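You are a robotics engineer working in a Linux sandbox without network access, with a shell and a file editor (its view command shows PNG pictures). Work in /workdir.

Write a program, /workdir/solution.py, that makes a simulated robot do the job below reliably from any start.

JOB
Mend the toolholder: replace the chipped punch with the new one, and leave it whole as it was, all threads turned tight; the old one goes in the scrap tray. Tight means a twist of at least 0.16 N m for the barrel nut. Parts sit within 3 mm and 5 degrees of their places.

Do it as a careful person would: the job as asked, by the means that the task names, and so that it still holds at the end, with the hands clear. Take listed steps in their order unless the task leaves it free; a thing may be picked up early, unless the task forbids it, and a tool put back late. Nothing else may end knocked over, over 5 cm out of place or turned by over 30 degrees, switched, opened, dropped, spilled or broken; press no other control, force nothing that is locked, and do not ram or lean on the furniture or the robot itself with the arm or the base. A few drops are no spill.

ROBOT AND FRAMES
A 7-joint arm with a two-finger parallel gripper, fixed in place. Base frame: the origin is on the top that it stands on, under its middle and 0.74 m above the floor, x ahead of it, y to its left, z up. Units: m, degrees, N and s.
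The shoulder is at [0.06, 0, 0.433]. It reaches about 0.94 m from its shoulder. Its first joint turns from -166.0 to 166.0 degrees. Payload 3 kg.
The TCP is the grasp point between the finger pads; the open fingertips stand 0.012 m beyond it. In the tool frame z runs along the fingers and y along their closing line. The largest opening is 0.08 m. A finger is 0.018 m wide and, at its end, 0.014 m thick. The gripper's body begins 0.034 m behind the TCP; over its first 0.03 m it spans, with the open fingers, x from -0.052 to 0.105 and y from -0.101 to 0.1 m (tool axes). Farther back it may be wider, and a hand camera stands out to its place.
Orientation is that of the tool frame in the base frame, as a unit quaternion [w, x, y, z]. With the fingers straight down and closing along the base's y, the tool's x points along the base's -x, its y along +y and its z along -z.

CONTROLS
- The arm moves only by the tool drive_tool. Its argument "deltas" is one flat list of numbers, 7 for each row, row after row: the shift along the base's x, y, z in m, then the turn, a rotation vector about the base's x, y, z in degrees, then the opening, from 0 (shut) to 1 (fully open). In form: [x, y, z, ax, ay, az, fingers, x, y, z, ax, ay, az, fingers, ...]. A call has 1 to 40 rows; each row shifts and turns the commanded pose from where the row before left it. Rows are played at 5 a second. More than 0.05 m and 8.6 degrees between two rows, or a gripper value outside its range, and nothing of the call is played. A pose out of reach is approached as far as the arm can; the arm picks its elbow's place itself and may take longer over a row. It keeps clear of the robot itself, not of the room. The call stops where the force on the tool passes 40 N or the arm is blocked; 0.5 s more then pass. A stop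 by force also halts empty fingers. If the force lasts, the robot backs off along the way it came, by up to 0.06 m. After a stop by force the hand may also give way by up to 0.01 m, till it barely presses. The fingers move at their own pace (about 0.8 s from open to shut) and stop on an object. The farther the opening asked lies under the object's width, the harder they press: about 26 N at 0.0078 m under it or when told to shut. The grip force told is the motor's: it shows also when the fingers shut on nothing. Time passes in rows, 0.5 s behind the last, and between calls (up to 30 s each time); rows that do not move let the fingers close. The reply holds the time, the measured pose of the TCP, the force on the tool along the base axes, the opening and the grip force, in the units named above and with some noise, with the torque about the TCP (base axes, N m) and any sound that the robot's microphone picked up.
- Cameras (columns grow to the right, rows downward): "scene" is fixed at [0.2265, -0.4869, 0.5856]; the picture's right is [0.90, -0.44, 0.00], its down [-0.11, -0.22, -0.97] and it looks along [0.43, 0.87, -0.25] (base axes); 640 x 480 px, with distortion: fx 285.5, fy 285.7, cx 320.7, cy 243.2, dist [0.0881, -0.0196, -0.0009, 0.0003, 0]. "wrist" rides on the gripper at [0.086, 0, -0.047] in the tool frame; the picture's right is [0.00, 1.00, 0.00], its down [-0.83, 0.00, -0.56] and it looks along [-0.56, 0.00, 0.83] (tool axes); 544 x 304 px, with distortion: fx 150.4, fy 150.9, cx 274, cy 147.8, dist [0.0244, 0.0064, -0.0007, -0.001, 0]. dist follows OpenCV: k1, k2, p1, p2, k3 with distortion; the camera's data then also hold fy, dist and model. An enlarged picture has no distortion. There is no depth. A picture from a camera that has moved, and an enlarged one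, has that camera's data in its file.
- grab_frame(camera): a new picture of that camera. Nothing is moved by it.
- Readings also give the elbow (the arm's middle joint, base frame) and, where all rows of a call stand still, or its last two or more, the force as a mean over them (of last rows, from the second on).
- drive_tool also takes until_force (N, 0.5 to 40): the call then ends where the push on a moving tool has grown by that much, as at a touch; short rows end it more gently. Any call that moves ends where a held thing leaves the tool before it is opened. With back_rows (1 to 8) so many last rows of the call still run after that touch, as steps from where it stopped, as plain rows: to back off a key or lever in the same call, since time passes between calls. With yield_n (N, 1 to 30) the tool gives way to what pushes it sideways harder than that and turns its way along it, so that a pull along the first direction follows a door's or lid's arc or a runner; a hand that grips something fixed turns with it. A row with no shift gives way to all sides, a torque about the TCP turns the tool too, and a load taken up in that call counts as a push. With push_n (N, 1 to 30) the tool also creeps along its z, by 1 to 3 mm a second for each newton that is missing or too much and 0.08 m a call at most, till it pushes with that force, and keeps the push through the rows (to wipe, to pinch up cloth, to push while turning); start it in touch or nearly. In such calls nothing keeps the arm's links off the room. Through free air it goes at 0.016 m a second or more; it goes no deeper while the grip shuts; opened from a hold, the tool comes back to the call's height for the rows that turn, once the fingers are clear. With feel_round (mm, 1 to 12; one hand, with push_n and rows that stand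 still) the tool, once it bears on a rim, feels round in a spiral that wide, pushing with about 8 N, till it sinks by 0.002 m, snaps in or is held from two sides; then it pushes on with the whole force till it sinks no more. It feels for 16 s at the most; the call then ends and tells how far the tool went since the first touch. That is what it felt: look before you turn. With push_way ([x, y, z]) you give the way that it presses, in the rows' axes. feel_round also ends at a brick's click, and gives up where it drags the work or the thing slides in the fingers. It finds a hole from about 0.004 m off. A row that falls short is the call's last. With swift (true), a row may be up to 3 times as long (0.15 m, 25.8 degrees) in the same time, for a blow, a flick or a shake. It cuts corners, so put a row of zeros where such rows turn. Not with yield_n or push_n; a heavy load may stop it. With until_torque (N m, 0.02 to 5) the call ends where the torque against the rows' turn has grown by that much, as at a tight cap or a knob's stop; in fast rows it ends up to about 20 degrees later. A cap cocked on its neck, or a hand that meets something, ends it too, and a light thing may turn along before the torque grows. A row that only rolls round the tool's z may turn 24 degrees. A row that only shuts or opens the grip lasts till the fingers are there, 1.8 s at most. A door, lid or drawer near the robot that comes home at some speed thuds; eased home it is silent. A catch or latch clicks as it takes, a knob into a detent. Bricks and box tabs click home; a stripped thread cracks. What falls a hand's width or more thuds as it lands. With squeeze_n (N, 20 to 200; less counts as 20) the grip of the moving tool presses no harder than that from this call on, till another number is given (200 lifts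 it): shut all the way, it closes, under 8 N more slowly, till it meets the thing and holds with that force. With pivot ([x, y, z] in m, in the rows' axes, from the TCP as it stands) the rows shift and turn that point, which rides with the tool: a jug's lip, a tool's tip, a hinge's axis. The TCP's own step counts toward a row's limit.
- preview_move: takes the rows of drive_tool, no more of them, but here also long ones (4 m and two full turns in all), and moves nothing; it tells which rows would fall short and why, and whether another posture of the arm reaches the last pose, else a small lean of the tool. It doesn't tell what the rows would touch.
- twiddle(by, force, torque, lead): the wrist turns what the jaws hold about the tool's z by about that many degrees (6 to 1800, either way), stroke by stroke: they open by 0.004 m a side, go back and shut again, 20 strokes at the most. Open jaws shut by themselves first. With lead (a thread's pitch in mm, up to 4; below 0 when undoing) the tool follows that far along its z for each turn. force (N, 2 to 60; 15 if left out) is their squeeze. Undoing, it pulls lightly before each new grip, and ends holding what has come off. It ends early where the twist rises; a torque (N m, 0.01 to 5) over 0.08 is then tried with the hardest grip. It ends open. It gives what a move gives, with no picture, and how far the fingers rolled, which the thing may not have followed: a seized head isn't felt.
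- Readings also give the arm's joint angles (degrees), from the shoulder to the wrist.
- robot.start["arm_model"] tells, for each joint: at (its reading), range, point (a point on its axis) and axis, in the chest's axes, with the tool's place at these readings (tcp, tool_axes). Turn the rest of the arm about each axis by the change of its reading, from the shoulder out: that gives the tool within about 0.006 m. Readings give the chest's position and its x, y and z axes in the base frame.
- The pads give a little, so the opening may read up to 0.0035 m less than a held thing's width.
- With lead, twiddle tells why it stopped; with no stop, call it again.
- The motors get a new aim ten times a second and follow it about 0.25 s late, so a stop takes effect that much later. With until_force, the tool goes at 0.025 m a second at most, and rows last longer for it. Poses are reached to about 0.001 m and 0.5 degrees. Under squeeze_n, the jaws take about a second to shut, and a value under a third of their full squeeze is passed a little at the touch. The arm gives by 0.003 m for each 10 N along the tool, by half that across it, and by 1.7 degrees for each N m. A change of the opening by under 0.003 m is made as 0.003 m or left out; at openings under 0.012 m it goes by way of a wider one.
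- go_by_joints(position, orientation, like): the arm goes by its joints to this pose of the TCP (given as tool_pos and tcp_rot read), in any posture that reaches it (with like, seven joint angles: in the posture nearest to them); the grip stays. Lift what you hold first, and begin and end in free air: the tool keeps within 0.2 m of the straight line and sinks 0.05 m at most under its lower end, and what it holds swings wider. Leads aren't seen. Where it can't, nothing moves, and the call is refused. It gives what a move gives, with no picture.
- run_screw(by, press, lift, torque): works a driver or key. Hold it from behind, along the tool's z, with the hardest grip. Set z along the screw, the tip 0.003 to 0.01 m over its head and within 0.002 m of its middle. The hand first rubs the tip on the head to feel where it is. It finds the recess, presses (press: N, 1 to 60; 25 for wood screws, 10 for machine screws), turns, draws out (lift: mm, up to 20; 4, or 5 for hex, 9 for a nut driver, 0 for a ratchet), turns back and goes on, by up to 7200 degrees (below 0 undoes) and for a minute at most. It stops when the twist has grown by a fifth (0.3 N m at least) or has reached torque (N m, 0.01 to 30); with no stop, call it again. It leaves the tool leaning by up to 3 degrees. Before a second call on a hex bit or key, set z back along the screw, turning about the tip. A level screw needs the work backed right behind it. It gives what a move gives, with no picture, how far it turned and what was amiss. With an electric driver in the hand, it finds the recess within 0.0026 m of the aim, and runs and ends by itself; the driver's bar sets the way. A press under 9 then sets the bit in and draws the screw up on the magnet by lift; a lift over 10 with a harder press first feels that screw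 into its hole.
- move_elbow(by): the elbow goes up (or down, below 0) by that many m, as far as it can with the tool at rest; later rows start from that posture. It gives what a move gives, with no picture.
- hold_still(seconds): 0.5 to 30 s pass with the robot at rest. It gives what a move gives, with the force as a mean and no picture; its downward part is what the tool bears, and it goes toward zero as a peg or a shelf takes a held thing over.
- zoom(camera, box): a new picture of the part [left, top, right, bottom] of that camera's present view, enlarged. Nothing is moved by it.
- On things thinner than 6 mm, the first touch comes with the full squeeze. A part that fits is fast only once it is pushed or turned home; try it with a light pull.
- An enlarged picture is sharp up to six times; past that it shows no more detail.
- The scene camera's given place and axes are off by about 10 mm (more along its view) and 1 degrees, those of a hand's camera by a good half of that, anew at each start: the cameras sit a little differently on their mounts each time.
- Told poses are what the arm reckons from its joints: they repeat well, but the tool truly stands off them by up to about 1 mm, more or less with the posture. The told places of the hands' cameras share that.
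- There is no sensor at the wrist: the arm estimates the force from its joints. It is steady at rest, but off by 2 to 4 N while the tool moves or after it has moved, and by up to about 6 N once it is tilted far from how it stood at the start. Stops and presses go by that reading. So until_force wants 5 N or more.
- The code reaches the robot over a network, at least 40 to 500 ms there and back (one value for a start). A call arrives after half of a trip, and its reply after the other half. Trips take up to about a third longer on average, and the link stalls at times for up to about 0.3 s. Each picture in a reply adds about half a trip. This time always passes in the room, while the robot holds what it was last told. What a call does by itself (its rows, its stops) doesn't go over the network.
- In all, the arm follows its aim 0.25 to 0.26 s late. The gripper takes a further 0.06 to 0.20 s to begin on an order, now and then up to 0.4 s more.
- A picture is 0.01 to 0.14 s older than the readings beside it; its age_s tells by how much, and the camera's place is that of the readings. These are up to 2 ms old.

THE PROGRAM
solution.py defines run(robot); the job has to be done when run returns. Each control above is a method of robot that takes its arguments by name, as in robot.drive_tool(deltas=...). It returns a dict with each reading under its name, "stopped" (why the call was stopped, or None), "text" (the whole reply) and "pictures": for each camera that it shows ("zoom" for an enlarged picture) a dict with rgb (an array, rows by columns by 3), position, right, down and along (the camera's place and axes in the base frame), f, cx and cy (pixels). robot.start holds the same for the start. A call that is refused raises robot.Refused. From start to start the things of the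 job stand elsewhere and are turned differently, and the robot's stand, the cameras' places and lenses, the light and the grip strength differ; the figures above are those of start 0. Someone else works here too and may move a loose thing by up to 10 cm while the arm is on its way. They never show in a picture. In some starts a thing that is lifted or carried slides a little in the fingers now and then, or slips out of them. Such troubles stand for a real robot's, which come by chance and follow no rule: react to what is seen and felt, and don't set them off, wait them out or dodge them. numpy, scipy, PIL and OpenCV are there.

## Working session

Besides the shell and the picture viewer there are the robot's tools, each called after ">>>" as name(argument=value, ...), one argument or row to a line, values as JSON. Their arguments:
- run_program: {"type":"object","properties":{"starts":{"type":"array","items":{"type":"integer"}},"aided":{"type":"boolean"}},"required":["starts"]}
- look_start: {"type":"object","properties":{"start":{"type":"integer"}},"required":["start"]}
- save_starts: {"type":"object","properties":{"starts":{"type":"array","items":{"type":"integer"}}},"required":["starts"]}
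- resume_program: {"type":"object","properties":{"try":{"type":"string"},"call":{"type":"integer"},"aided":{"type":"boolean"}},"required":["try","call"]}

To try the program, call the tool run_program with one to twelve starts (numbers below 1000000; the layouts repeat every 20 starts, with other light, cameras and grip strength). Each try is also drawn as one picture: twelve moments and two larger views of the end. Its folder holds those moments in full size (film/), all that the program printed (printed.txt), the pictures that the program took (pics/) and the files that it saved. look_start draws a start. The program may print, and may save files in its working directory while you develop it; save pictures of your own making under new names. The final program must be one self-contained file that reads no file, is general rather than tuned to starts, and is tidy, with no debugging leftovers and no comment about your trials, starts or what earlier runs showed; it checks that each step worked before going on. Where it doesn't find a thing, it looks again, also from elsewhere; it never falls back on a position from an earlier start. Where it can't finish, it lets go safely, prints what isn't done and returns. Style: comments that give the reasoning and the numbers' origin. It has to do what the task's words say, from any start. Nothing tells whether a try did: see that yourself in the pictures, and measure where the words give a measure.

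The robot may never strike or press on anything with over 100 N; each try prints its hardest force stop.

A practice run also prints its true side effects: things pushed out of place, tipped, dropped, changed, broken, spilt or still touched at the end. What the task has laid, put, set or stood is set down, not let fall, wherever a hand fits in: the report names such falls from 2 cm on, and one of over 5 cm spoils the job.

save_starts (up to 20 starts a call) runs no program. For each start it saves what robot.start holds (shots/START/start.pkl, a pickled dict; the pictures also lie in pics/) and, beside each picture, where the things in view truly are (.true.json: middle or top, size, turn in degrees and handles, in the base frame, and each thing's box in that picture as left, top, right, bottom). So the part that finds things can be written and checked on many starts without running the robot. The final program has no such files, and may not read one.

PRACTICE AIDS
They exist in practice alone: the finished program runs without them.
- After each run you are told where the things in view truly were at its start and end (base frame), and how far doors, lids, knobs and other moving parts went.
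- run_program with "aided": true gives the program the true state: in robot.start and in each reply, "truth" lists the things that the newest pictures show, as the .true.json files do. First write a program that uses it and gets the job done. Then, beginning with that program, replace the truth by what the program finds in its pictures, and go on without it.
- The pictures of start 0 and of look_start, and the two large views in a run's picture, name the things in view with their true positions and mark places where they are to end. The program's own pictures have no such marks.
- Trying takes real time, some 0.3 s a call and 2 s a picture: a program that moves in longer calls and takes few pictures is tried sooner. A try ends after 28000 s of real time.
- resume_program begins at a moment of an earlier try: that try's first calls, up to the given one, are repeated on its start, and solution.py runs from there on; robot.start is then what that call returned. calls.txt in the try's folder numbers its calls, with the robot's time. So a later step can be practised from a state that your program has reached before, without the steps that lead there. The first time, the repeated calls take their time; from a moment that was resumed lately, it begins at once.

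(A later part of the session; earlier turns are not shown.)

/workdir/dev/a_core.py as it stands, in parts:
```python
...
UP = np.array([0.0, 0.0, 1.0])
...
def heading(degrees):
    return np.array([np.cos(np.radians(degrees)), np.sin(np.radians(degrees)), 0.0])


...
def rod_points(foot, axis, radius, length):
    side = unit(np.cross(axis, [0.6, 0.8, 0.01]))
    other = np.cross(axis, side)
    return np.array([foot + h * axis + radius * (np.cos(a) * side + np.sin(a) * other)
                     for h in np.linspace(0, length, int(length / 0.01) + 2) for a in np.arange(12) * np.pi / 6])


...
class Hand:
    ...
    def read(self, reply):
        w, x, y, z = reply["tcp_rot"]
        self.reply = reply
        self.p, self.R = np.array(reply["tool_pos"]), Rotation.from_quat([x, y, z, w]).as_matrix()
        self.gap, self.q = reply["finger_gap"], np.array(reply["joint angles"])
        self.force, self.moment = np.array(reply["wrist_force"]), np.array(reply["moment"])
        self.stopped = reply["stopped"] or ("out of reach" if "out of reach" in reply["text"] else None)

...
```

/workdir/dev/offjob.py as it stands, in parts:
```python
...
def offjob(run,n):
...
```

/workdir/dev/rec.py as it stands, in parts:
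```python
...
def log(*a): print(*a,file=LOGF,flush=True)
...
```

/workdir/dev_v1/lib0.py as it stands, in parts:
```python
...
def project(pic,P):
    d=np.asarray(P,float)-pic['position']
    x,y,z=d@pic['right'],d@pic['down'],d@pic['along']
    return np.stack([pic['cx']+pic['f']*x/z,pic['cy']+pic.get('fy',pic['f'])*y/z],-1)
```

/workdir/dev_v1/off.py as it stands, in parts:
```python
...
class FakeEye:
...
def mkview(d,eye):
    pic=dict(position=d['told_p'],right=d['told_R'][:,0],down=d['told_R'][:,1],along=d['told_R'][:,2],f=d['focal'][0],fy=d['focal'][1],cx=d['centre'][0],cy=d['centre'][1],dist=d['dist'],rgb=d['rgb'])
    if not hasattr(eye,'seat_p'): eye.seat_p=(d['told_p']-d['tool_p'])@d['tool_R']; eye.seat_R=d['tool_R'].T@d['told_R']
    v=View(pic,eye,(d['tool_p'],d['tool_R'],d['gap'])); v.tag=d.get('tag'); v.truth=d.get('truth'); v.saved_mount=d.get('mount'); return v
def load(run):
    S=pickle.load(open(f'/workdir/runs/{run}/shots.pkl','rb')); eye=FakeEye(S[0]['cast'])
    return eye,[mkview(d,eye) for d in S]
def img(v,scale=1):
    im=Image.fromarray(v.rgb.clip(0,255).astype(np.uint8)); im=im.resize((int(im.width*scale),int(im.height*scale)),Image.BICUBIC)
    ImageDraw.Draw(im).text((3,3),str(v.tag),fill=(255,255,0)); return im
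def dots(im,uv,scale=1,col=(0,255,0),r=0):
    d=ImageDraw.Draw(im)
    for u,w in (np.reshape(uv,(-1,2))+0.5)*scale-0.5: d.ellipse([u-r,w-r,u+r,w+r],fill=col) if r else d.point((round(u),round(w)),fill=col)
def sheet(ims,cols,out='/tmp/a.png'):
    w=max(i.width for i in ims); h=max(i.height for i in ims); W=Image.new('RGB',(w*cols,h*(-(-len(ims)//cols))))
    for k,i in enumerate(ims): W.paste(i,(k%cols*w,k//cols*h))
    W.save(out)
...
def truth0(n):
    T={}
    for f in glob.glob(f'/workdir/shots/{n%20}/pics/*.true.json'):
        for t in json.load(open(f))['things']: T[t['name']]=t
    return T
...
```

>>> run_program(
  starts=[15,16,28,29,14,19,26,8,0,4,10,6],
  aided=true,
)

```text
start 15: the program ran to its end; ended at 550 s after 320 calls; force stops 0; side effects: none; picture: runs/025_start15/film.png
truly, at the start (base frame, m): new punch middle [0.272, 0.758, 0.05], turned 39.0 degrees; stripper nose middle [0.184, 0.587, 0.088], turned 45.0 degrees; barrel nut middle [0.184, 0.587, 0.06], turned 45.0 degrees; chipped punch middle [0.184, 0.587, 0.071], turned 45.0 degrees; unit scrap top [0.367, 0.661, 0.004], turned -113.0 degrees; scrap tray middle [0.367, 0.661, 0.014], turned -113.0 degrees; punch block middle [0.29, 0.773, 0.011], turned 39.0 degrees; leaflet middle [0.007, 0.745, 0.133], turned 55.0 degrees
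truly, at the end (base frame, m): new punch middle [0.184, 0.587, 0.071], turned -2.0 degrees; stripper nose middle [0.184, 0.587, 0.087], turned 65.0 degrees; barrel nut middle [0.184, 0.587, 0.06], turned 114.0 degrees; chipped punch middle [0.367, 0.656, 0.011], turned 155.0 degrees; unit scrap top [0.367, 0.661, 0.004], turned -113.0 degrees; leaflet middle [0.007, 0.745, 0.133], turned 55.0 degrees; scrap tray middle [0.367, 0.661, 0.014], turned -113.0 degrees; punch block middle [0.29, 0.773, 0.011], turned 38.0 degrees
171 TROUBLE a part slipped out of the fingers
Done: punch replaced, barrel nut tightened with about 0.38 N m.

start 16: the program ran to its end; ended at 524 s after 330 calls; force stops 0; side effects: none; picture: runs/025_start16/film.png
truly, at the start (base frame, m): new punch middle [0.196, 0.73, 0.05], turned 38.0 degrees; stripper nose middle [0.184, 0.587, 0.088], turned 45.0 degrees; barrel nut middle [0.184, 0.587, 0.06], turned 45.0 degrees; chipped punch middle [0.184, 0.587, 0.071], turned 45.0 degrees; unit scrap top [0.385, 0.651, 0.004], turned 78.0 degrees; leaflet middle [-0.043, 0.727, 0.133], turned 43.0 degrees; punch plate middle [-0.163, 0.29, 0.011], turned 45.0 degrees; guide bush middle [-0.103, 0.23, 0.012], turned 45.0 degrees; guide bush middle [-0.149, 0.184, 0.012], turned 45.0 degrees
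truly, at the end (base frame, m): new punch middle [0.184, 0.587, 0.071], turned 47.0 degrees; stripper nose middle [0.184, 0.587, 0.088], turned 126.0 degrees; barrel nut middle [0.184, 0.587, 0.06], turned 145.0 degrees; chipped punch middle [0.381, 0.649, 0.011], turned 170.0 degrees; unit scrap top [0.385, 0.651, 0.004], turned 78.0 degrees; punch block middle [0.215, 0.744, 0.011], turned 38.0 degrees; leaflet middle [-0.043, 0.727, 0.133], turned 43.0 degrees; scrap tray middle [0.385, 0.651, 0.014], turned 78.0 degrees
85 TROUBLE a part slipped out of the fingers
234 TROUBLE the barrel nut is not where it was
Done: punch replaced, barrel nut tightened with about 0.57 N m.

start 28: the program ran to its end; ended at 541 s after 340 calls; force stops 0; side effects: none; picture: runs/025_start28/film.png
truly, at the start (base frame, m): new punch middle [0.316, 0.786, 0.05], turned 44.0 degrees; stripper nose middle [0.219, 0.622, 0.088], turned 45.0 degrees; barrel nut middle [0.219, 0.622, 0.06], turned 45.0 degrees; chipped punch middle [0.219, 0.622, 0.071], turned 45.0 degrees; unit scrap top [0.396, 0.704, 0.004], turned 41.0 degrees; punch plate middle [-0.127, 0.325, 0.011], turned 45.0 degrees; guide bush middle [-0.067, 0.265, 0.012], turned 45.0 degrees; guide bush middle [-0.113, 0.219, 0.012], turned 45.0 degrees; leaflet middle [0.096, 0.839, 0.133], turned 58.0 degrees
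truly, at the end (base frame, m): new punch middle [0.22, 0.622, 0.071], turned 124.0 degrees; stripper nose middle [0.219, 0.622, 0.087], turned 78.0 degrees; barrel nut middle [0.219, 0.622, 0.06], turned -45.0 degrees; chipped punch middle [0.4, 0.697, 0.011], turned 144.0 degrees; unit scrap top [0.396, 0.704, 0.004], turned 41.0 degrees; leaflet middle [0.096, 0.839, 0.133], turned 58.0 degrees; scrap tray middle [0.396, 0.704, 0.014], turned 41.0 degrees; punch block middle [0.334, 0.803, 0.011], turned 44.0 degrees
66 TROUBLE a part slipped out of the fingers
250 TROUBLE a part slipped out of the fingers
Done: punch replaced, barrel nut tightened with about 0.42 N m.

start 29: the program ran to its end; ended at 435 s after 296 calls; force stops 0; side effects: none; picture: runs/025_start29/film.png
truly, at the start (base frame, m): new punch middle [0.305, 0.7, 0.05], turned 40.0 degrees; stripper nose middle [0.219, 0.622, 0.088], turned 45.0 degrees; barrel nut middle [0.219, 0.622, 0.06], turned 45.0 degrees; chipped punch middle [0.219, 0.622, 0.071], turned 45.0 degrees; unit scrap top [0.195, 0.794, 0.004], turned -135.0 degrees
truly, at the end (base frame, m): new punch middle [0.219, 0.622, 0.071], turned 41.0 degrees; stripper nose middle [0.219, 0.622, 0.087], turned -134.0 degrees; barrel nut middle [0.219, 0.622, 0.06], turned -164.0 degrees; chipped punch middle [0.197, 0.792, 0.011], turned 95.0 degrees; unit scrap top [0.195, 0.794, 0.004], turned -135.0 degrees; punch block middle [0.323, 0.716, 0.011], turned 40.0 degrees; scrap tray middle [0.195, 0.794, 0.014], turned -135.0 degrees; leaflet middle [0.012, 0.855, 0.133], turned 45.0 degrees
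Done: punch replaced, barrel nut tightened with about 0.40 N m.

start 14: the program ran to its end; ended at 580 s after 388 calls; force stops 0; side effects: none; picture: runs/025_start14/film.png
truly, at the start (base frame, m): new punch middle [0.23, 0.665, 0.05], turned 64.0 degrees; stripper nose middle [0.219, 0.552, 0.088], turned 45.0 degrees; barrel nut middle [0.219, 0.552, 0.06], turned 45.0 degrees; chipped punch middle [0.219, 0.552, 0.071], turned 45.0 degrees; unit scrap top [0.417, 0.685, 0.004], turned 41.0 degrees; punch plate middle [-0.127, 0.255, 0.011], turned 45.0 degrees; leaflet middle [-0.021, 0.682, 0.133], turned 45.0 degrees; screw shank middle [-0.226, 0.29, 0.024], turned 45.0 degrees; guide bush middle [-0.067, 0.194, 0.012], turned 45.0 degrees
truly, at the end (base frame, m): new punch middle [0.219, 0.552, 0.071], turned 65.0 degrees; stripper nose middle [0.22, 0.552, 0.087], turned 94.0 degrees; barrel nut middle [0.219, 0.552, 0.06], turned 155.0 degrees; chipped punch middle [0.415, 0.682, 0.011], turned -50.0 degrees; unit scrap top [0.417, 0.685, 0.004], turned 41.0 degrees; punch block middle [0.24, 0.687, 0.011], turned 64.0 degrees; leaflet middle [-0.021, 0.682, 0.133], turned 45.0 degrees; scrap tray middle [0.417, 0.685, 0.014], turned 41.0 degrees
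96 TROUBLE the fingers do not get round the stripper spring
142 TROUBLE a part slipped out of the fingers
257 TROUBLE a part slipped out of the fingers
283 TROUBLE a part slipped out of the fingers
Done: punch replaced, barrel nut tightened with about 0.43 N m.

start 19: the program ran to its end; ended at 596 s after 319 calls; force stops 0; side effects: none; picture: runs/025_start19/film.png
truly, at the start (base frame, m): new punch middle [0.285, 0.754, 0.05], turned 41.0 degrees; stripper nose middle [0.184, 0.587, 0.088], turned 45.0 degrees; barrel nut middle [0.184, 0.587, 0.06], turned 45.0 degrees; chipped punch middle [0.184, 0.587, 0.071], turned 45.0 degrees; unit scrap top [0.342, 0.614, 0.004], turned 57.0 degrees; scrap tray middle [0.342, 0.614, 0.014], turned 57.0 degrees
truly, at the end (base frame, m): new punch middle [0.184, 0.587, 0.071], turned 40.0 degrees; stripper nose middle [0.184, 0.587, 0.087], turned -55.0 degrees; barrel nut middle [0.184, 0.587, 0.06], turned -127.0 degrees; chipped punch middle [0.336, 0.606, 0.011], turned -38.0 degrees; leaflet middle [0.098, 0.81, 0.133], turned 37.0 degrees; scrap tray middle [0.342, 0.614, 0.014], turned 57.0 degrees; punch block middle [0.303, 0.769, 0.011], turned 41.0 degrees
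Done: punch replaced, barrel nut tightened with about 0.58 N m.

start 26: the program ran to its end; ended at 2225 s after 869 calls; force stops 0; side effects: none; picture: runs/025_start26/film.png
truly, at the start (base frame, m): new punch middle [0.327, 0.659, 0.05], turned 58.0 degrees; stripper nose middle [0.29, 0.552, 0.088], turned 45.0 degrees; barrel nut middle [0.29, 0.552, 0.06], turned 45.0 degrees; chipped punch middle [0.29, 0.552, 0.071], turned 45.0 degrees; unit scrap top [0.451, 0.483, 0.004], turned 44.0 degrees; scrap tray middle [0.451, 0.483, 0.014], turned 44.0 degrees; guide bush middle [0.003, 0.194, 0.012], turned 45.0 degrees
truly, at the end (base frame, m): new punch middle [0.327, 0.659, 0.05], turned 58.0 degrees; stripper nose middle [0.29, 0.552, 0.087], turned 45.0 degrees; barrel nut middle [0.291, 0.55, 0.074], turned -132.0 degrees; chipped punch middle [0.29, 0.551, 0.071], turned 45.0 degrees; unit scrap top [0.451, 0.483, 0.004], turned 44.0 degrees
66 TROUBLE a part slipped out of the fingers
139 TROUBLE the barrel nut is not to be seen
212 TROUBLE the barrel nut is not to be seen
285 TROUBLE the barrel nut is not to be seen
358 TROUBLE the barrel nut is not to be seen
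473 TROUBLE the stripper nose is not to be seen
576 TROUBLE the stripper nose is not to be seen
616 TROUBLE the barrel nut is not to be seen
650 TROUBLE the barrel nut is not to be seen
690 TROUBLE the barrel nut is not to be seen
730 TROUBLE the barrel nut is not to be seen
764 TROUBLE the barrel nut is not to be seen
798 TROUBLE the barrel nut is not to be seen
832 TROUBLE the barrel nut is not to be seen
866 TROUBLE the barrel nut is not to be seen
Not done (the barrel nut is not to be seen). Left to do: park the barrel nut, park the stripper nose, park the stripper spring, park the punch collar, scrap the chipped punch, fit the new punch, fit the punch collar, fit the stripper spring, fit the stripper nose, fit the barrel nut.

start 8: the program ran to its end; ended at 504 s after 314 calls; force stops 0; side effects: none; picture: runs/025_start8/film.png
truly, at the start (base frame, m): new punch middle [0.316, 0.786, 0.05], turned 44.0 degrees; stripper nose middle [0.219, 0.622, 0.088], turned 45.0 degrees; barrel nut middle [0.219, 0.622, 0.06], turned 45.0 degrees; chipped punch middle [0.219, 0.622, 0.071], turned 45.0 degrees; unit scrap top [0.396, 0.704, 0.004], turned 41.0 degrees; scrap tray middle [0.396, 0.704, 0.014], turned 41.0 degrees; leaflet middle [0.096, 0.839, 0.133], turned 58.0 degrees; punch block middle [0.334, 0.803, 0.011], turned 44.0 degrees; punch plate middle [-0.127, 0.325, 0.011], turned 45.0 degrees
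truly, at the end (base frame, m): new punch middle [0.219, 0.623, 0.071], turned 124.0 degrees; stripper nose middle [0.219, 0.623, 0.088], turned -25.0 degrees; barrel nut middle [0.219, 0.622, 0.06], turned -124.0 degrees; chipped punch middle [0.396, 0.703, 0.011], turned 140.0 degrees; unit scrap top [0.396, 0.704, 0.004], turned 41.0 degrees; leaflet middle [0.096, 0.839, 0.133], turned 58.0 degrees; scrap tray middle [0.396, 0.704, 0.014], turned 41.0 degrees; punch block middle [0.334, 0.803, 0.011], turned 44.0 degrees
185 TROUBLE the stripper spring is not where it was
Done: punch replaced, barrel nut tightened with about 0.46 N m.

start 0: the program ran to its end; ended at 475 s after 288 calls; force stops 0; side effects: none; picture: runs/025_start0/film.png
truly, at the start (base frame, m): new punch middle [0.196, 0.582, 0.05], turned 56.0 degrees; stripper nose middle [0.148, 0.481, 0.088], turned 45.0 degrees; barrel nut middle [0.148, 0.481, 0.06], turned 45.0 degrees; unit scrap top [0.294, 0.514, 0.004], turned 35.0 degrees; scrap tray middle [0.294, 0.514, 0.014], turned 35.0 degrees
truly, at the end (base frame, m): new punch middle [0.149, 0.481, 0.071], turned 85.0 degrees; stripper nose middle [0.149, 0.481, 0.087], turned 135.0 degrees; barrel nut middle [0.148, 0.481, 0.06], turned -98.0 degrees; chipped punch middle [0.287, 0.511, 0.011], turned 137.0 degrees; unit scrap top [0.294, 0.514, 0.004], turned 35.0 degrees; punch block middle [0.21, 0.602, 0.011], turned 56.0 degrees; scrap tray middle [0.294, 0.514, 0.014], turned 35.0 degrees; leaflet middle [0.035, 0.758, 0.133], turned 45.0 degrees
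Done: punch replaced, barrel nut tightened with about 0.30 N m.

start 4: the program ran to its end; ended at 628 s after 367 calls; force stops 1, the hardest at 40 N; side effects: none; picture: runs/025_start4/film.png
truly, at the start (base frame, m): new punch middle [0.332, 0.66, 0.05], turned 18.0 degrees; stripper nose middle [0.184, 0.516, 0.088], turned 45.0 degrees; barrel nut middle [0.184, 0.516, 0.06], turned 45.0 degrees; unit scrap top [0.323, 0.46, 0.004], turned -99.0 degrees; scrap tray middle [0.323, 0.46, 0.014], turned -99.0 degrees
truly, at the end (base frame, m): new punch middle [0.184, 0.517, 0.071], turned 18.0 degrees; stripper nose middle [0.184, 0.517, 0.087], turned 44.0 degrees; barrel nut middle [0.184, 0.516, 0.06], turned -125.0 degrees; chipped punch middle [0.319, 0.453, 0.011], turned 155.0 degrees; unit scrap top [0.323, 0.46, 0.004], turned -99.0 degrees; scrap tray middle [0.323, 0.46, 0.014], turned -99.0 degrees; leaflet middle [0.063, 0.755, 0.133], turned 51.0 degrees; punch block middle [0.355, 0.667, 0.011], turned 18.0 degrees
194 TROUBLE a part slipped out of the fingers
219 TROUBLE the fingers do not get round the stripper spring
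246 TROUBLE the stripper spring has to be gripped anew
Done: punch replaced, barrel nut tightened with about 0.44 N m.

start 10: the program ran to its end; ended at 440 s after 294 calls; force stops 0; side effects: none; picture: runs/025_start10/film.png
truly, at the start (base frame, m): new punch middle [0.722, 0.333, 0.05], turned -19.0 degrees; stripper nose middle [0.545, 0.285, 0.088], turned 0.0 degrees; barrel nut middle [0.545, 0.285, 0.06], turned 0.0 degrees; chipped punch middle [0.545, 0.285, 0.071], turned 0.0 degrees; unit scrap top [0.579, 0.392, 0.004], turned 38.0 degrees; scrap tray middle [0.579, 0.392, 0.014], turned 38.0 degrees; leaflet middle [0.537, 0.596, 0.133], turned 1.0 degrees; punch block middle [0.744, 0.325, 0.011], turned -19.0 degrees
truly, at the end (base frame, m): new punch middle [0.545, 0.285, 0.071], turned 80.0 degrees; stripper nose middle [0.546, 0.285, 0.087], turned 49.0 degrees; barrel nut middle [0.545, 0.285, 0.06], turned 155.0 degrees; chipped punch middle [0.577, 0.387, 0.011], turned 125.0 degrees; unit scrap top [0.579, 0.392, 0.004], turned 38.0 degrees; scrap tray middle [0.579, 0.392, 0.014], turned 38.0 degrees; punch block middle [0.744, 0.325, 0.011], turned -19.0 degrees; leaflet middle [0.537, 0.596, 0.133], turned 1.0 degrees
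Done: punch replaced, barrel nut tightened with about 0.36 N m.

start 6: the program ran to its end; ended at 614 s after 303 calls; force stops 0; side effects: none; picture: runs/025_start6/film.png
truly, at the start (base frame, m): new punch middle [0.327, 0.659, 0.05], turned 58.0 degrees; stripper nose middle [0.29, 0.552, 0.088], turned 45.0 degrees; barrel nut middle [0.29, 0.552, 0.06], turned 45.0 degrees; chipped punch middle [0.29, 0.552, 0.071], turned 45.0 degrees; unit scrap top [0.451, 0.483, 0.004], turned 44.0 degrees; scrap tray middle [0.451, 0.483, 0.014], turned 44.0 degrees
truly, at the end (base frame, m): new punch middle [0.29, 0.552, 0.071], turned 57.0 degrees; stripper nose middle [0.29, 0.552, 0.088], turned 47.0 degrees; barrel nut middle [0.29, 0.552, 0.06], turned 145.0 degrees; chipped punch middle [0.446, 0.475, 0.011], turned 151.0 degrees; unit scrap top [0.451, 0.483, 0.004], turned 44.0 degrees; punch block middle [0.34, 0.679, 0.011], turned 58.0 degrees; scrap tray middle [0.451, 0.483, 0.014], turned 44.0 degrees; leaflet middle [0.213, 0.819, 0.133], turned 42.0 degrees
Done: punch replaced, barrel nut tightened with about 0.47 N m.
```

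```bash
cd /workdir
grep -v "^ *truth\|plan \|parking" runs/025_start26/log.txt | sed -n 12,50p | cut -c1-200; grep truth runs/025_start26/log.txt | head -5; cat > /tmp/v4.py <<'E'
exec(open('/workdir/dev/off.py').read())
import sys
S=pickle.load(open(f'/workdir/runs/{sys.argv[1]}/shots.pkl','rb')); eye=FakeEye(S[0]['cast']); lo,hi=int(sys.argv[3]),int(sys.argv[4])
ims=[]
for d in S:
    if lo<=d['call']<=hi:
        v=mkview(d,eye); v.tag='%d %s'%(d['call'],v.tag); ims.append(img(v))
sheet(ims[:12],int(sys.argv[2]))
E
python3 /tmp/v4.py 025_start26 3 60 92
```

```text
 60  87.9 unscrew 1080 -0.17 [-0.5 -0.2  0.7] None
 64  95.5 unscrew 1260 -0.19 [-2.7  0.   1.3] None
      STOP {'t': 100.6, 'n': 66} stopped in row 11: the held thing left the tool; the commanded pose is now the measured one 0.0264 [0.2896, 0.551, 0.1752]
 66 100.6 TROUBLE a part slipped out of the fingers
 70 103.0 fitted barrel nut [-0.3172 -0.1482 -0.6488] like 0.16
 73 108.0 fitted barrel nut [ 0.1252 -0.0704  0.5256] like 0.33
 76 111.5 fitted barrel nut [-0.3907 -0.084  -0.2364] like 0.24
 85 121.3 fallen barrel nut [0.1672 0.6967 0.0536] [ 0.5992 -0.6457 -0.4734] 0.3612
 85 121.3 fallen barrel nut [0.3063 0.6535 0.0387] [ 0.7827 -0.4913 -0.382 ] 0.3362
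 85 121.3 fallen barrel nut [0.1665 0.7004 0.0447] [ 0.5117 -0.7359 -0.4435] 0.3353
 85 121.3 fallen barrel nut [0.2008 0.66   0.0264] [-0.5947  0.6499  0.4733] 0.3294
 85 121.3 fallen barrel nut [0.3026 0.6639 0.0225] [ 0.8334 -0.5496 -0.0593] 0.3128
 85 121.3 fallen barrel nut [0.3502 0.6278 0.0155] [-0.7699  0.4604  0.442 ] 0.306
 85 121.3 fallen barrel nut [0.2959 0.5404 0.0437] [ 0.6281  0.6588 -0.414 ] 0.279
 85 121.3 fallen barrel nut [0.3899 0.4162 0.0213] [-0.7649  0.6441 -0.0002] 0.2719
 85 121.3 fallen barrel nut [0.3491 0.6325 0.0275] [-0.8559  0.5171 -0.0076] 0.2678
 85 121.3 fallen barrel nut [0.347  0.649  0.0612] [ 0.4169  0.8494 -0.3237] 0.2672
 85 121.3 fallen barrel nut [0.3528 0.6705 0.065 ] [ 0.0144  0.0038 -0.9999] 0.2638
 85 121.3 fallen barrel nut [0.3469 0.6285 0.0202] [-0.7617  0.6472  0.0304] 0.2584
 85 121.3 fallen barrel nut [0.354  0.671  0.0087] [-0.0205 -0.0178  0.9996] 0.2423
 85 121.3 fallen barrel nut [0.2977 0.656  0.0413] [ 0.7849 -0.5021 -0.3632] 0.2407
 85 121.3 fallen barrel nut [0.18   0.6912 0.0199] [-0.2602 -0.9019  0.3447] 0.2164
 85 121.3 fallen barrel nut [0.1679 0.6988 0.0309] [ 0.6678 -0.6522  0.3587] 0.1602
 91 159.1 examined barrel nut [0.1637 0.6972 0.0501] [ 0.6027 -0.6746 -0.4261] 0.3489
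 97 166.4 examined barrel nut [0.3061 0.6571 0.0342] [ 0.7839 -0.552  -0.2844] 0.1344
103 176.0 examined barrel nut [0.1622 0.6999 0.0487] [ 0.5439 -0.6887 -0.4795] 0.2617
112 186.8 fallen barrel nut [0.3093 0.5714 0.0429] [-0.2901 -0.4233  0.8582] 0.5017
112 186.8 fallen barrel nut [0.3021 0.664  0.0226] [ 0.833  -0.5476 -0.0794] 0.4835
112 186.8 fallen barrel nut [0.2609 0.5314 0.0433] [0.4938 0.2572 0.8307] 0.4599
112 186.8 fallen barrel nut [0.3225 0.5626 0.0426] [-0.5003 -0.267   0.8236] 0.4513
112 186.8 fallen barrel nut [0.3503 0.6329 0.0195] [-0.838   0.5442  0.0401] 0.4487
112 186.8 fallen barrel nut [0.3066 0.6591 0.0403] [ 0.7906 -0.4828 -0.3768] 0.4279
112 186.8 fallen barrel nut [0.123  0.6855 0.0413] [-0.7597 -0.6483 -0.0508] 0.4119
112 186.8 fallen barrel nut [0.5139 0.408  0.0411] [-0.6251  0.6796 -0.384 ] 0.4105
112 186.8 fallen barrel nut [0.1651 0.7    0.0441] [ 0.5875 -0.643  -0.4914] 0.4075
112 186.8 fallen barrel nut [0.3455 0.6611 0.0457] [-0.5457 -0.7664 -0.3388] 0.3977
112 186.8 fallen barrel nut [0.3376 0.7196 0.021 ] [ 0.8344 -0.5486 -0.0523] 0.3893
112 186.8 fallen barrel nut [0.3039 0.6524 0.0466] [ 0.8044 -0.4493 -0.3887] 0.373
112 186.8 fallen barrel nut [0.117  0.6569 0.0446] [ 0.5867 -0.6338 -0.5041] 0.3723
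          truth barrel nut [0.291, 0.55, 0.074] tilt 9 yaw -132.0
          truth barrel nut [0.291, 0.55, 0.074] tilt 9 yaw -132.0
          truth barrel nut [0.291, 0.55, 0.074] tilt 9 yaw -132.0
          truth barrel nut [0.291, 0.55, 0.074] tilt 9 yaw -132.0
          truth barrel nut [0.291, 0.55, 0.074] tilt 9 yaw -132.0
```

View /tmp/a.png

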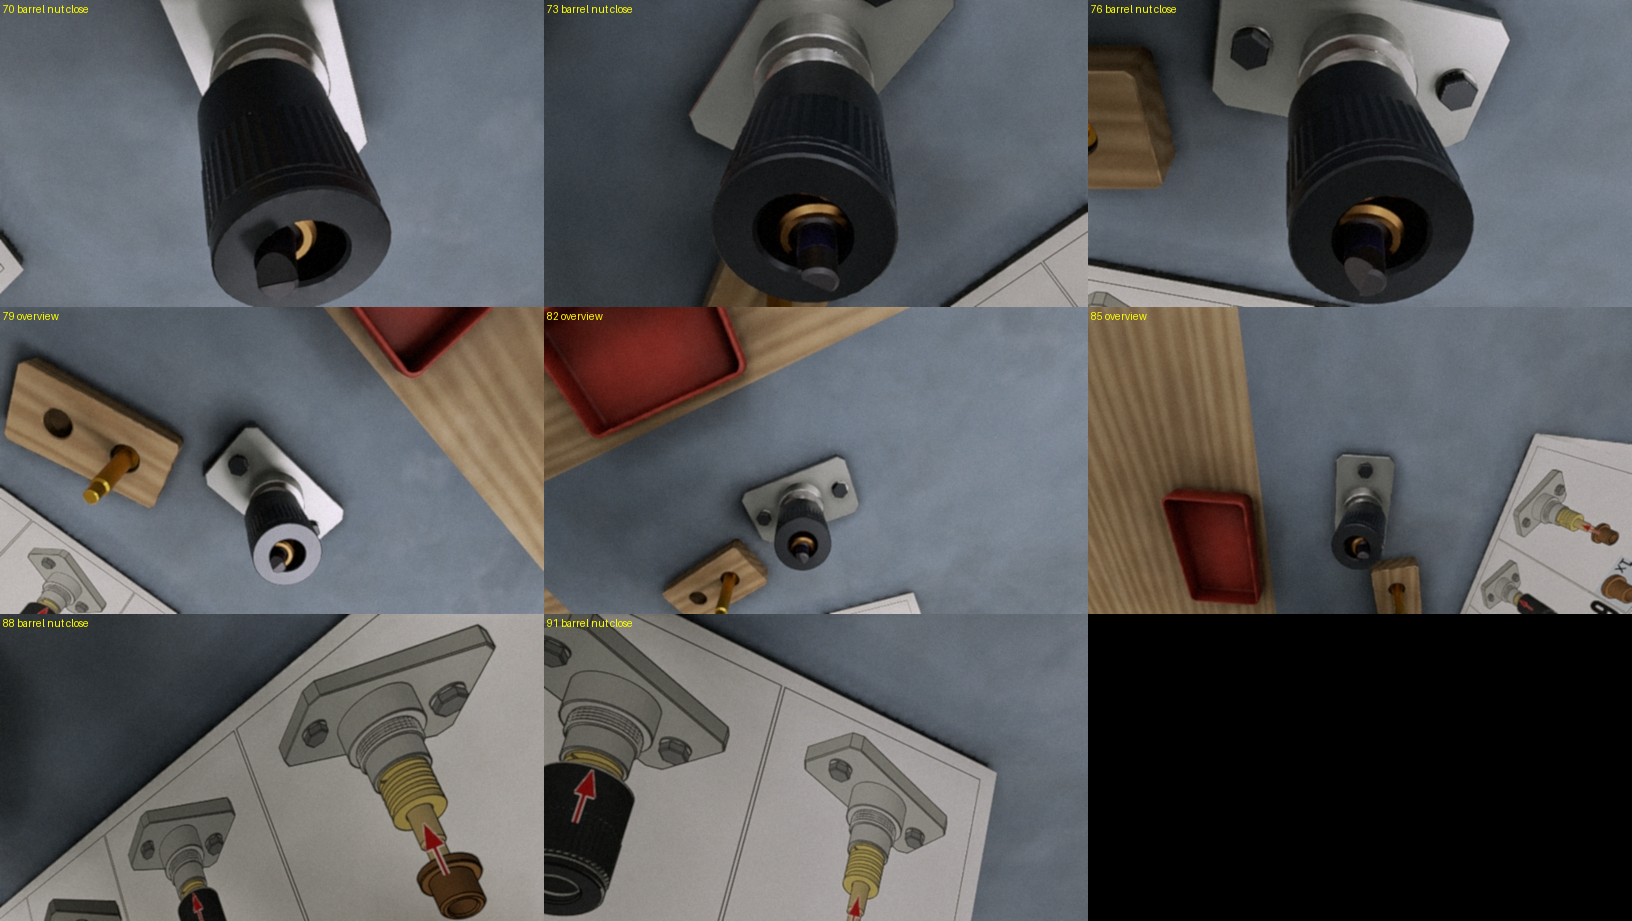

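```bash
cd /workdir && for n in 15 16 28 14 8 4; do echo "== $n"; python3 - $n <<'E'
import sys,re
L=open(f'/workdir/runs/025_start{sys.argv[1]}/log.txt').read().split('\n')
out=[];k=0;f=0
for i,l in enumerate(L):
    if 'TROUBLE' in l: k=9; out.append(L[i-1][:170]); f=0
    if k>0 and 'plan ' not in l:
        if 'fallen' in l:
            f+=1
            if f>2: continue
        if 'truth' in l and out and 'truth' in out[-1]: continue
        out.append(l[:170]); k-=1
        if 'gripped' in l and 'TROUBLE' not in l: k=min(k,1)
print('\n'.join(dict.fromkeys(out)))
E
done
```

```text
== 15
      STOP {'t': 286.3, 'n': 171} stopped in row 4: the held thing left the tool; the commanded pose is now the measured one 0.0 [0.2146, 0.5166, 0.1155]
171 286.3 TROUBLE a part slipped out of the fingers
182 305.1 fallen punch collar [ 0.2148  0.5154 -0.0019] [0.0316 0.0059 0.9995] 0.7628
182 305.1 fallen punch collar [0.215  0.5155 0.0114] [ 0.0194  0.0161 -0.9997] 0.6866
          truth punch collar [0.215, 0.515, 0.007] tilt 0 yaw -115.0
188 343.5 examined punch collar [ 0.2152  0.5151 -0.0002] [0.0003 0.0017 1.    ] 0.7976
          truth new punch [0.184, 0.587, 0.071] tilt 0 yaw -2.0
191 346.2 fitted new punch [-0.3066  0.1098  0.3877] like 0.73
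195 356.8 sight punch collar [ 0.2152  0.5149 -0.0003] moved [-0.007  -0.2292 -0.3283] like 0.78
== 16
      STOP {'t': 134.3, 'n': 85} stopped in row 16: the held thing left the tool; the commanded pose is now the measured one 0.0 [0.1647, 0.479, 0.1441]
 85 134.3 TROUBLE a part slipped out of the fingers
 95 146.0 fallen stripper nose [ 0.1655  0.4892 -0.0008] [-0.0019 -0.0321  0.9995] 0.5806
 95 146.0 fallen stripper nose [0.1702 0.4884 0.0201] [ 0.006  -0.036  -0.9993] 0.5697
          truth stripper nose [0.165, 0.489, 0.011] tilt 0 yaw 126.0
101 158.4 examined stripper nose [0.1651 0.4891 0.0002] [-0.001  -0.0125  0.9999] 0.6585
          truth stripper spring [0.184, 0.587, 0.065] tilt 0 yaw 45.0
104 160.8 fitted stripper spring [-0.3277 -0.3397  0.173 ] like 0.74
109 169.2 gripped stripper spring 0.0256 24 [0.2048 0.2072 0.2   ]
          truth stripper spring [0.183, 0.587, 0.137] tilt 0 yaw 45.0
234 363.0 sight barrel nut [0.0552 0.6355 0.0001] moved [-8.5046  8.3781  0.0534] like 0.05
234 363.0 TROUBLE the barrel nut is not where it was
244 375.9 fallen barrel nut [ 0.1069  0.6687 -0.0006] [-0.0028 -0.0189  0.9998] 0.7569
244 375.9 fallen barrel nut [0.1068 0.6676 0.0559] [ 0.0033  0.0173 -0.9998] 0.7481
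          truth barrel nut [0.106, 0.669, 0.029] tilt 0 yaw 145.0
250 412.9 examined barrel nut [ 0.1064  0.6686 -0.    ] [-0.0008 -0.0059  1.    ] 0.7678
          truth stripper nose [0.184, 0.587, 0.088] tilt 0 yaw 127.0
253 415.6 fitted stripper nose [-0.613   0.5208 -0.3091] like 0.73
256 418.6 sight barrel nut [ 0.1061  0.6685 -0.0005] moved [-0.28   -0.0781 -0.4991] like 0.81
== 28
      STOP {'t': 102.3, 'n': 66} stopped in row 11: the held thing left the tool; the commanded pose is now the measured one 0.0177 [0.2185, 0.6225, 0.1758]
 66 102.3 TROUBLE a part slipped out of the fingers
          truth barrel nut [0.219, 0.622, 0.066] tilt 0 yaw -132.0
 70 104.7 fitted barrel nut [-0.2104 -0.3332  5.6018] like 0.73
 75 111.8 gripped barrel nut 0.0417 39.4 [ 0.2496 -0.0955 -0.6018]
 79 120.0 unscrew 1188 0.02 [0.5 1.2 0.6] None
      STOP {'t': 394.7, 'n': 250} stopped in row 5: the held thing left the tool; the commanded pose is now the measured one 0.0105 [0.1494, 0.653, 0.0802]
250 394.7 TROUBLE a part slipped out of the fingers
260 407.1 fallen barrel nut [ 0.1505  0.6526 -0.0002] [-0.0075 -0.0164  0.9998] 0.7359
260 407.1 fallen barrel nut [0.15   0.6516 0.0564] [ 0.0088  0.0156 -0.9998] 0.7153
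          truth barrel nut [0.15, 0.652, 0.029] tilt 0 yaw -45.0
266 443.4 examined barrel nut [ 0.1497  0.6525 -0.0004] [ 0.0038 -0.0055  1.    ] 0.7775
          truth stripper nose [0.219, 0.622, 0.088] tilt 0 yaw 78.0
269 445.7 fitted stripper nose [-0.2202  0.0781 -0.107 ] like 0.70
272 448.8 sight barrel nut [ 0.1495  0.6526 -0.0006] moved [-0.1547  0.1188 -0.6277] like 0.80
== 14
 92 137.6 plan stripper spring (0.03715238892093844, 230.0, 45)
 96 144.0 TROUBLE the fingers do not get round the stripper spring
          truth stripper spring [0.219, 0.552, 0.065] tilt 0 yaw 45.0
100 147.6 fitted stripper spring [-0.075  -0.1186 -0.4316] like 0.74
105 156.9 gripped stripper spring 0.0254 23.8 [0.4326 0.4307 0.9   ]
          truth stripper spring [0.219, 0.552, 0.136] tilt 0 yaw 45.0
      STOP {'t': 213.7, 'n': 142} stopped in row 14: the held thing left the tool; the commanded pose is now the measured one 0.0 [0.3468, 0.6356, 0.1754]
142 213.7 TROUBLE a part slipped out of the fingers
152 227.8 fallen chipped punch [0.2883 0.7219 0.0081] [-0.1919 -0.9115  0.3637] 0.4926
152 227.8 fallen chipped punch [0.3515 0.6171 0.0069] [-0.5508 -0.3514  0.7571] 0.4812
          truth chipped punch [0.314, 0.621, 0.007] tilt 93 yaw 85.0
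158 264.6 examined chipped punch [0.2881 0.722  0.0084] [-0.2025 -0.9123  0.3558] 0.1716
164 271.6 examined chipped punch [0.35   0.6191 0.0058] [-0.5363 -0.38    0.7537] 0.3051
170 278.5 examined chipped punch [0.3532 0.6173 0.0076] [-0.9962  0.0837 -0.0241] 0.5964
      STOP {'t': 411.0, 'n': 257} stopped in row 5: the held thing left the tool; the commanded pose is now the measured one 0.0 [0.0902, 0.5312, 0.0485]
257 411.0 TROUBLE a part slipped out of the fingers
267 423.0 fallen stripper nose [ 0.092   0.5311 -0.0016] [-0.0194 -0.017   0.9997] 0.576
267 423.0 fallen stripper nose [0.0922 0.526  0.0208] [ 0.0238 -0.0195 -0.9995] 0.4449
          truth stripper nose [0.092, 0.532, 0.011] tilt 0 yaw 115.0
273 433.7 examined stripper nose [0.0923 0.531  0.0002] [-0.0006 -0.0069  1.    ] 0.7696
          truth stripper spring [0.22, 0.552, 0.065] tilt 0 yaw 45.0
276 436.1 fitted stripper spring [ 0.1582  0.0835 -0.3538] like 0.75
279 440.4 sight stripper nose [ 0.0919  0.5305 -0.0003] moved [-0.4162 -0.5434 -0.2771] like 0.89
      STOP {'t': 445.8, 'n': 283} stopped in row 5: the held thing left the tool; the commanded pose is now the measured one 0.0 [0.0913, 0.5302, 0.0493]
283 445.8 TROUBLE a part slipped out of the fingers
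293 457.9 fallen stripper nose [ 0.0936  0.5312 -0.0014] [-0.0126 -0.0342  0.9993] 0.5813
293 457.9 fallen stripper nose [0.1003 0.5343 0.0217] [-0.014  -0.0455 -0.9989] 0.4266
          truth stripper nose [0.094, 0.531, 0.011] tilt 0 yaw 115.0
299 468.5 examined stripper nose [ 0.0934  0.531  -0.    ] [-0.0018 -0.0045  1.    ] 0.7774
302 470.9 fitted stripper spring [ 0.091   0.1261 -0.3177] like 0.75
305 475.1 sight stripper nose [ 0.0933  0.5304 -0.0002] moved [-0.1    -0.5821 -0.2429] like 0.89
== 8
185 309.6 sight stripper spring [0.1532 0.5591 0.    ] moved [-7.  7.  0.] like 0.00
185 309.6 TROUBLE the stripper spring is not where it was
195 322.6 fallen stripper spring [ 0.0818  0.5821 -0.0009] [ 0.0257 -0.0208  0.9995] 0.828
195 322.6 fallen stripper spring [0.0825 0.5816 0.0231] [-0.0305  0.0377 -0.9988] 0.6563
          truth stripper spring [0.082, 0.582, 0.012] tilt 0 yaw 77.0
201 332.9 examined stripper spring [0.0827 0.5815 0.0003] [ 0.0103 -0.0026  0.9999] 0.8791
          truth punch collar [0.219, 0.623, 0.046] tilt 0 yaw 25.0
204 335.8 fitted punch collar [ 0.1029  0.3779 -0.1488] like 0.62
208 346.4 sight stripper spring [0.0829 0.5815 0.0003] moved [0.199  0.0657 0.319 ] like 0.93
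== 4
      STOP {'t': 338.1, 'n': 194} stopped in row 6: the held thing left the tool; the commanded pose is now the measured one 0.0 [0.0233, 0.4498, 0.1479]
194 338.1 TROUBLE a part slipped out of the fingers
205 357.2 fallen stripper spring [0.0387 0.5071 0.0096] [-0.3106 -0.9481  0.0683] 0.6563
205 357.2 fallen stripper spring [0.0311 0.4841 0.0124] [ 0.3342  0.9385 -0.0865] 0.6134
          truth stripper spring [0.036, 0.495, 0.013] tilt 90 yaw -21.0
211 370.9 examined stripper spring [0.0404 0.507  0.0106] [-0.3636 -0.9268  0.0939] 0.5898
          truth punch collar [0.183, 0.517, 0.046] tilt 0 yaw 45.0
214 374.1 fitted punch collar [-0.6511  0.6566 -0.093 ] like 0.59
217 381.4 sight stripper spring [0.0409 0.5066 0.0108] moved [ 0.4669 -0.3798  0.2738] like 0.75
      STOP {'t': 385.3, 'n': 219} stopped in row 8: the force on the tool passed its limit at 40 N (the readings are from after the stop); the commanded pose is now the m
219 385.3 TROUBLE the fingers do not get round the stripper spring
229 401.0 fallen stripper spring [0.0414 0.5064 0.013 ] [-0.3703 -0.9276  0.05  ] 0.5646
229 401.0 fallen stripper spring [0.0324 0.4843 0.0135] [ 0.3799  0.9242 -0.0384] 0.5588
235 414.9 examined stripper spring [0.0403 0.5068 0.0127] [-0.3538 -0.9353  0.0003] 0.7448
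238 418.2 fitted punch collar [-0.1917  0.33   -0.2364] like 0.60
241 423.2 sight stripper spring [0.0401 0.5061 0.013 ] moved [-0.2202 -0.7011  0.3037] like 0.60
246 430.2 held stripper spring foot [13.548   0.213  18.6117] lean -42.11 change [ 3.2414  0.2994  2.2402 -0.1231] like 0.65 gap 0.0253
246 430.2 TROUBLE the stripper spring has to be gripped anew
          truth stripper spring [0.013, 0.445, 0.046] tilt 162 yaw 16.0
249 437.1 held stripper spring foot [13.6598  0.142  20.3961] lean -42.01 change [ 0.1118 -0.071   1.7844  0.0992] like 0.49 gap 0.0251
252 444.1 touch stripper spring [-0.3909  0.3569 -0.688 ] stopped in row 8: the force on the tool changed by [-2.8  0.8  1.4]
          truth stripper spring [0.014, 0.448, 0.012] tilt 180 yaw 17.0
255 446.7 sight stripper spring [0.0139 0.4477 0.    ] moved [-0.0283  1.6427  0.0348] like 0.90
258 451.0 fitted punch collar [-0.399   0.604  -0.1952] like 0.60
```

```bash
cd /workdir && grep "^9[3-7]\b\|^ *9[3-7] " runs/025_start14/calls.txt | cut -c1-260; python3 /tmp/v4.py 025_start14 3 143 172; grep "examined" runs/025_start26/log.txt | awk '$NF>0.33'
```

```text
93 137.9 s preview_move
94 141.4 s drive_tool
95 142.2 s drive_tool
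96 144.0 s drive_tool
97 144.7 s drive_tool
 91 159.1 examined barrel nut [0.1637 0.6972 0.0501] [ 0.6027 -0.6746 -0.4261] 0.3489
164 336.8 examined barrel nut [0.1637 0.6974 0.0507] [ 0.5969 -0.6759 -0.4324] 0.3311
316 699.7 examined barrel nut [0.1638 0.6968 0.0516] [ 0.6018 -0.6703 -0.4342] 0.3346
383 869.2 examined barrel nut [0.1635 0.6979 0.0505] [ 0.5943 -0.6808 -0.4282] 0.3845
486 1030.6 examined barrel nut [0.266  0.7951 0.0433] [ 0.6041 -0.6669 -0.4362] 0.5311
```

View /tmp/a.png

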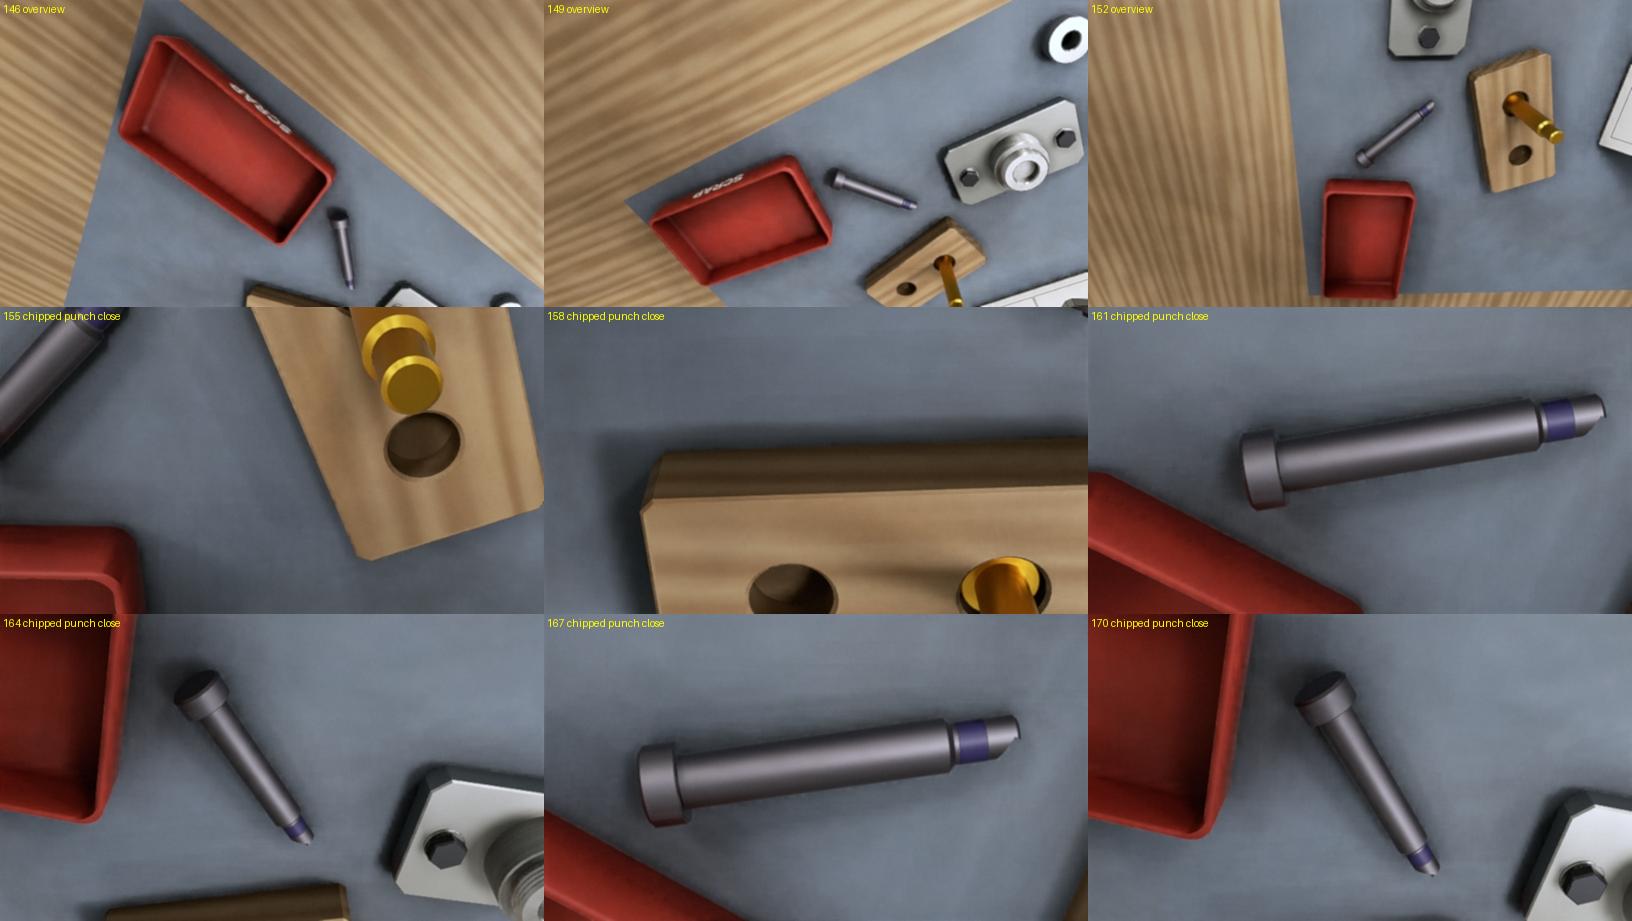

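```bash
cd /workdir && for n in 16 19 0 6 10; do echo "== $n $(grep gripped runs/025_start$n/log.txt | head -1 | cut -c10-45)"; grep "tighten\|twist" runs/025_start$n/log.txt | tail -5 | cut -c1-150; done
cat > /tmp/bolt.py <<'E'
exec(open('/workdir/dev/offjob.py').read())
def note(*a): pass
job,eye,V=offjob('025_start26',26)
v=[v for v in V if v.tag=='barrel nut close'][2]
T=truth0(26); yaw=T['barrel nut']['yaw']
im=img(v,2)
for s in (-1,1):
  for z,c in ((0.0113,(0,255,0)),(0.017,(255,0,0))):
    dots(im,v.project(rod_points(job.holder+s*0.038*heading(yaw)+z*UP,UP,0.0075,0.0)),2,c,1)
sheet([im],1)
E
python3 /tmp/bolt.py
```

```text
== 16  gripped barrel nut 0.0418 24.3 [-0.
290 480.5 tighten 846.3 -0.08 [ 1.   3.6 -0.6] None
294 487.3 tighten 1026 0.05 [-1.4  0.7  0.5] None
298 493.9 tighten 1070 -0.23 [-2.6  1.6  0.2] stopped in row 5: the torque grew by the amount as
309 503.4 twist 0 0.441 [0.46 0.54 0.54 0.31 0.42 0.5  0.44 0.51 0.4  0.31 0.44]
322 515.5 twist 0.053 -0.131 [-0.26 -0.25 -0.16 -0.18 -0.1  -0.07 -0.13 -0.1  -0.12 -0.09 -0.11]
== 19  gripped barrel nut 0.0418 26.2 [-0.
270 534.0 twist 0 0.292 [0.36 0.45 0.28 0.21 0.3  0.29 0.31 0.19 0.17 0.33 0.39]
283 550.9 twist 0.053 0.079 [-0.07 -0.07 -0.05  0.    0.07  0.13  0.11  0.18  0.15  0.16  0.11]
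287 556.6 tighten 1126 -0.14 [-0.1 -1.1 -0.2] stopped in row 2: the torque grew by the amount as
298 569.7 twist 0 0.368 [0.14 0.18 0.25 0.39 0.33 0.29 0.3  0.48 0.52 0.61 0.33]
311 585.4 twist 0.053 -0.216 [-0.2  -0.14 -0.19 -0.27 -0.22 -0.26 -0.31 -0.29 -0.2  -0.17 -0.11]
== 0  gripped barrel nut 0.0418 25.9 [ 0.
248 419.1 tighten 755.7 -0.03 [-0.8 -0.1  1.7] None
252 426.9 tighten 935.7 -0.17 [-3.5 -2.5  0. ] None
256 436.8 tighten 1079 -0.17 [ 0.4 -1.2 -0.5] stopped in row 13: the torque grew by the amount a
267 448.3 twist 0 0.361 [0.4  0.31 0.48 0.41 0.35 0.28 0.25 0.37 0.46 0.45 0.25]
280 460.8 twist 0.053 0.066 [ 0.04  0.01 -0.05 -0.08 -0.04  0.15  0.24  0.19  0.13  0.06  0.05]
== 6  gripped barrel nut 0.0418 33.7 [-0.
263 550.2 tighten 818 0.1 [-3.8  1.1 -0.4] None
267 560.2 tighten 998 0.09 [-2.4 -4.9  2.4] None
271 569.6 tighten 1083 -0.33 [-1.1  4.1  0.2] stopped in row 9: the torque grew by the amount as
282 584.3 twist 0 0.467 [0.46 0.51 0.38 0.34 0.56 0.57 0.56 0.38 0.2  0.63 0.54]
295 602.0 twist 0.053 -0.004 [-0.1   0.14 -0.11 -0.03 -0.02 -0.04  0.03 -0.01  0.06 -0.09  0.03]
== 10  gripped barrel nut 0.0419 32 [-0.19
254 399.0 tighten 841.9 0.17 [-1.9 -2.6  0.5] None
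258 405.8 tighten 1022 0.09 [-5.2 -4.1 -0.5] None
262 412.1 tighten 1082 -0.31 [-0.8 -4.2  0.9] stopped in row 7: the torque grew by the amount as
273 421.3 twist 0 0.467 [0.36 0.27 0.41 0.67 0.64 0.53 0.33 0.46 0.42 0.53 0.41]
286 432.7 twist 0.053 0.111 [-0.07  0.12 -0.04  0.25  0.09  0.18  0.18  0.    0.03  0.21  0.09]
```

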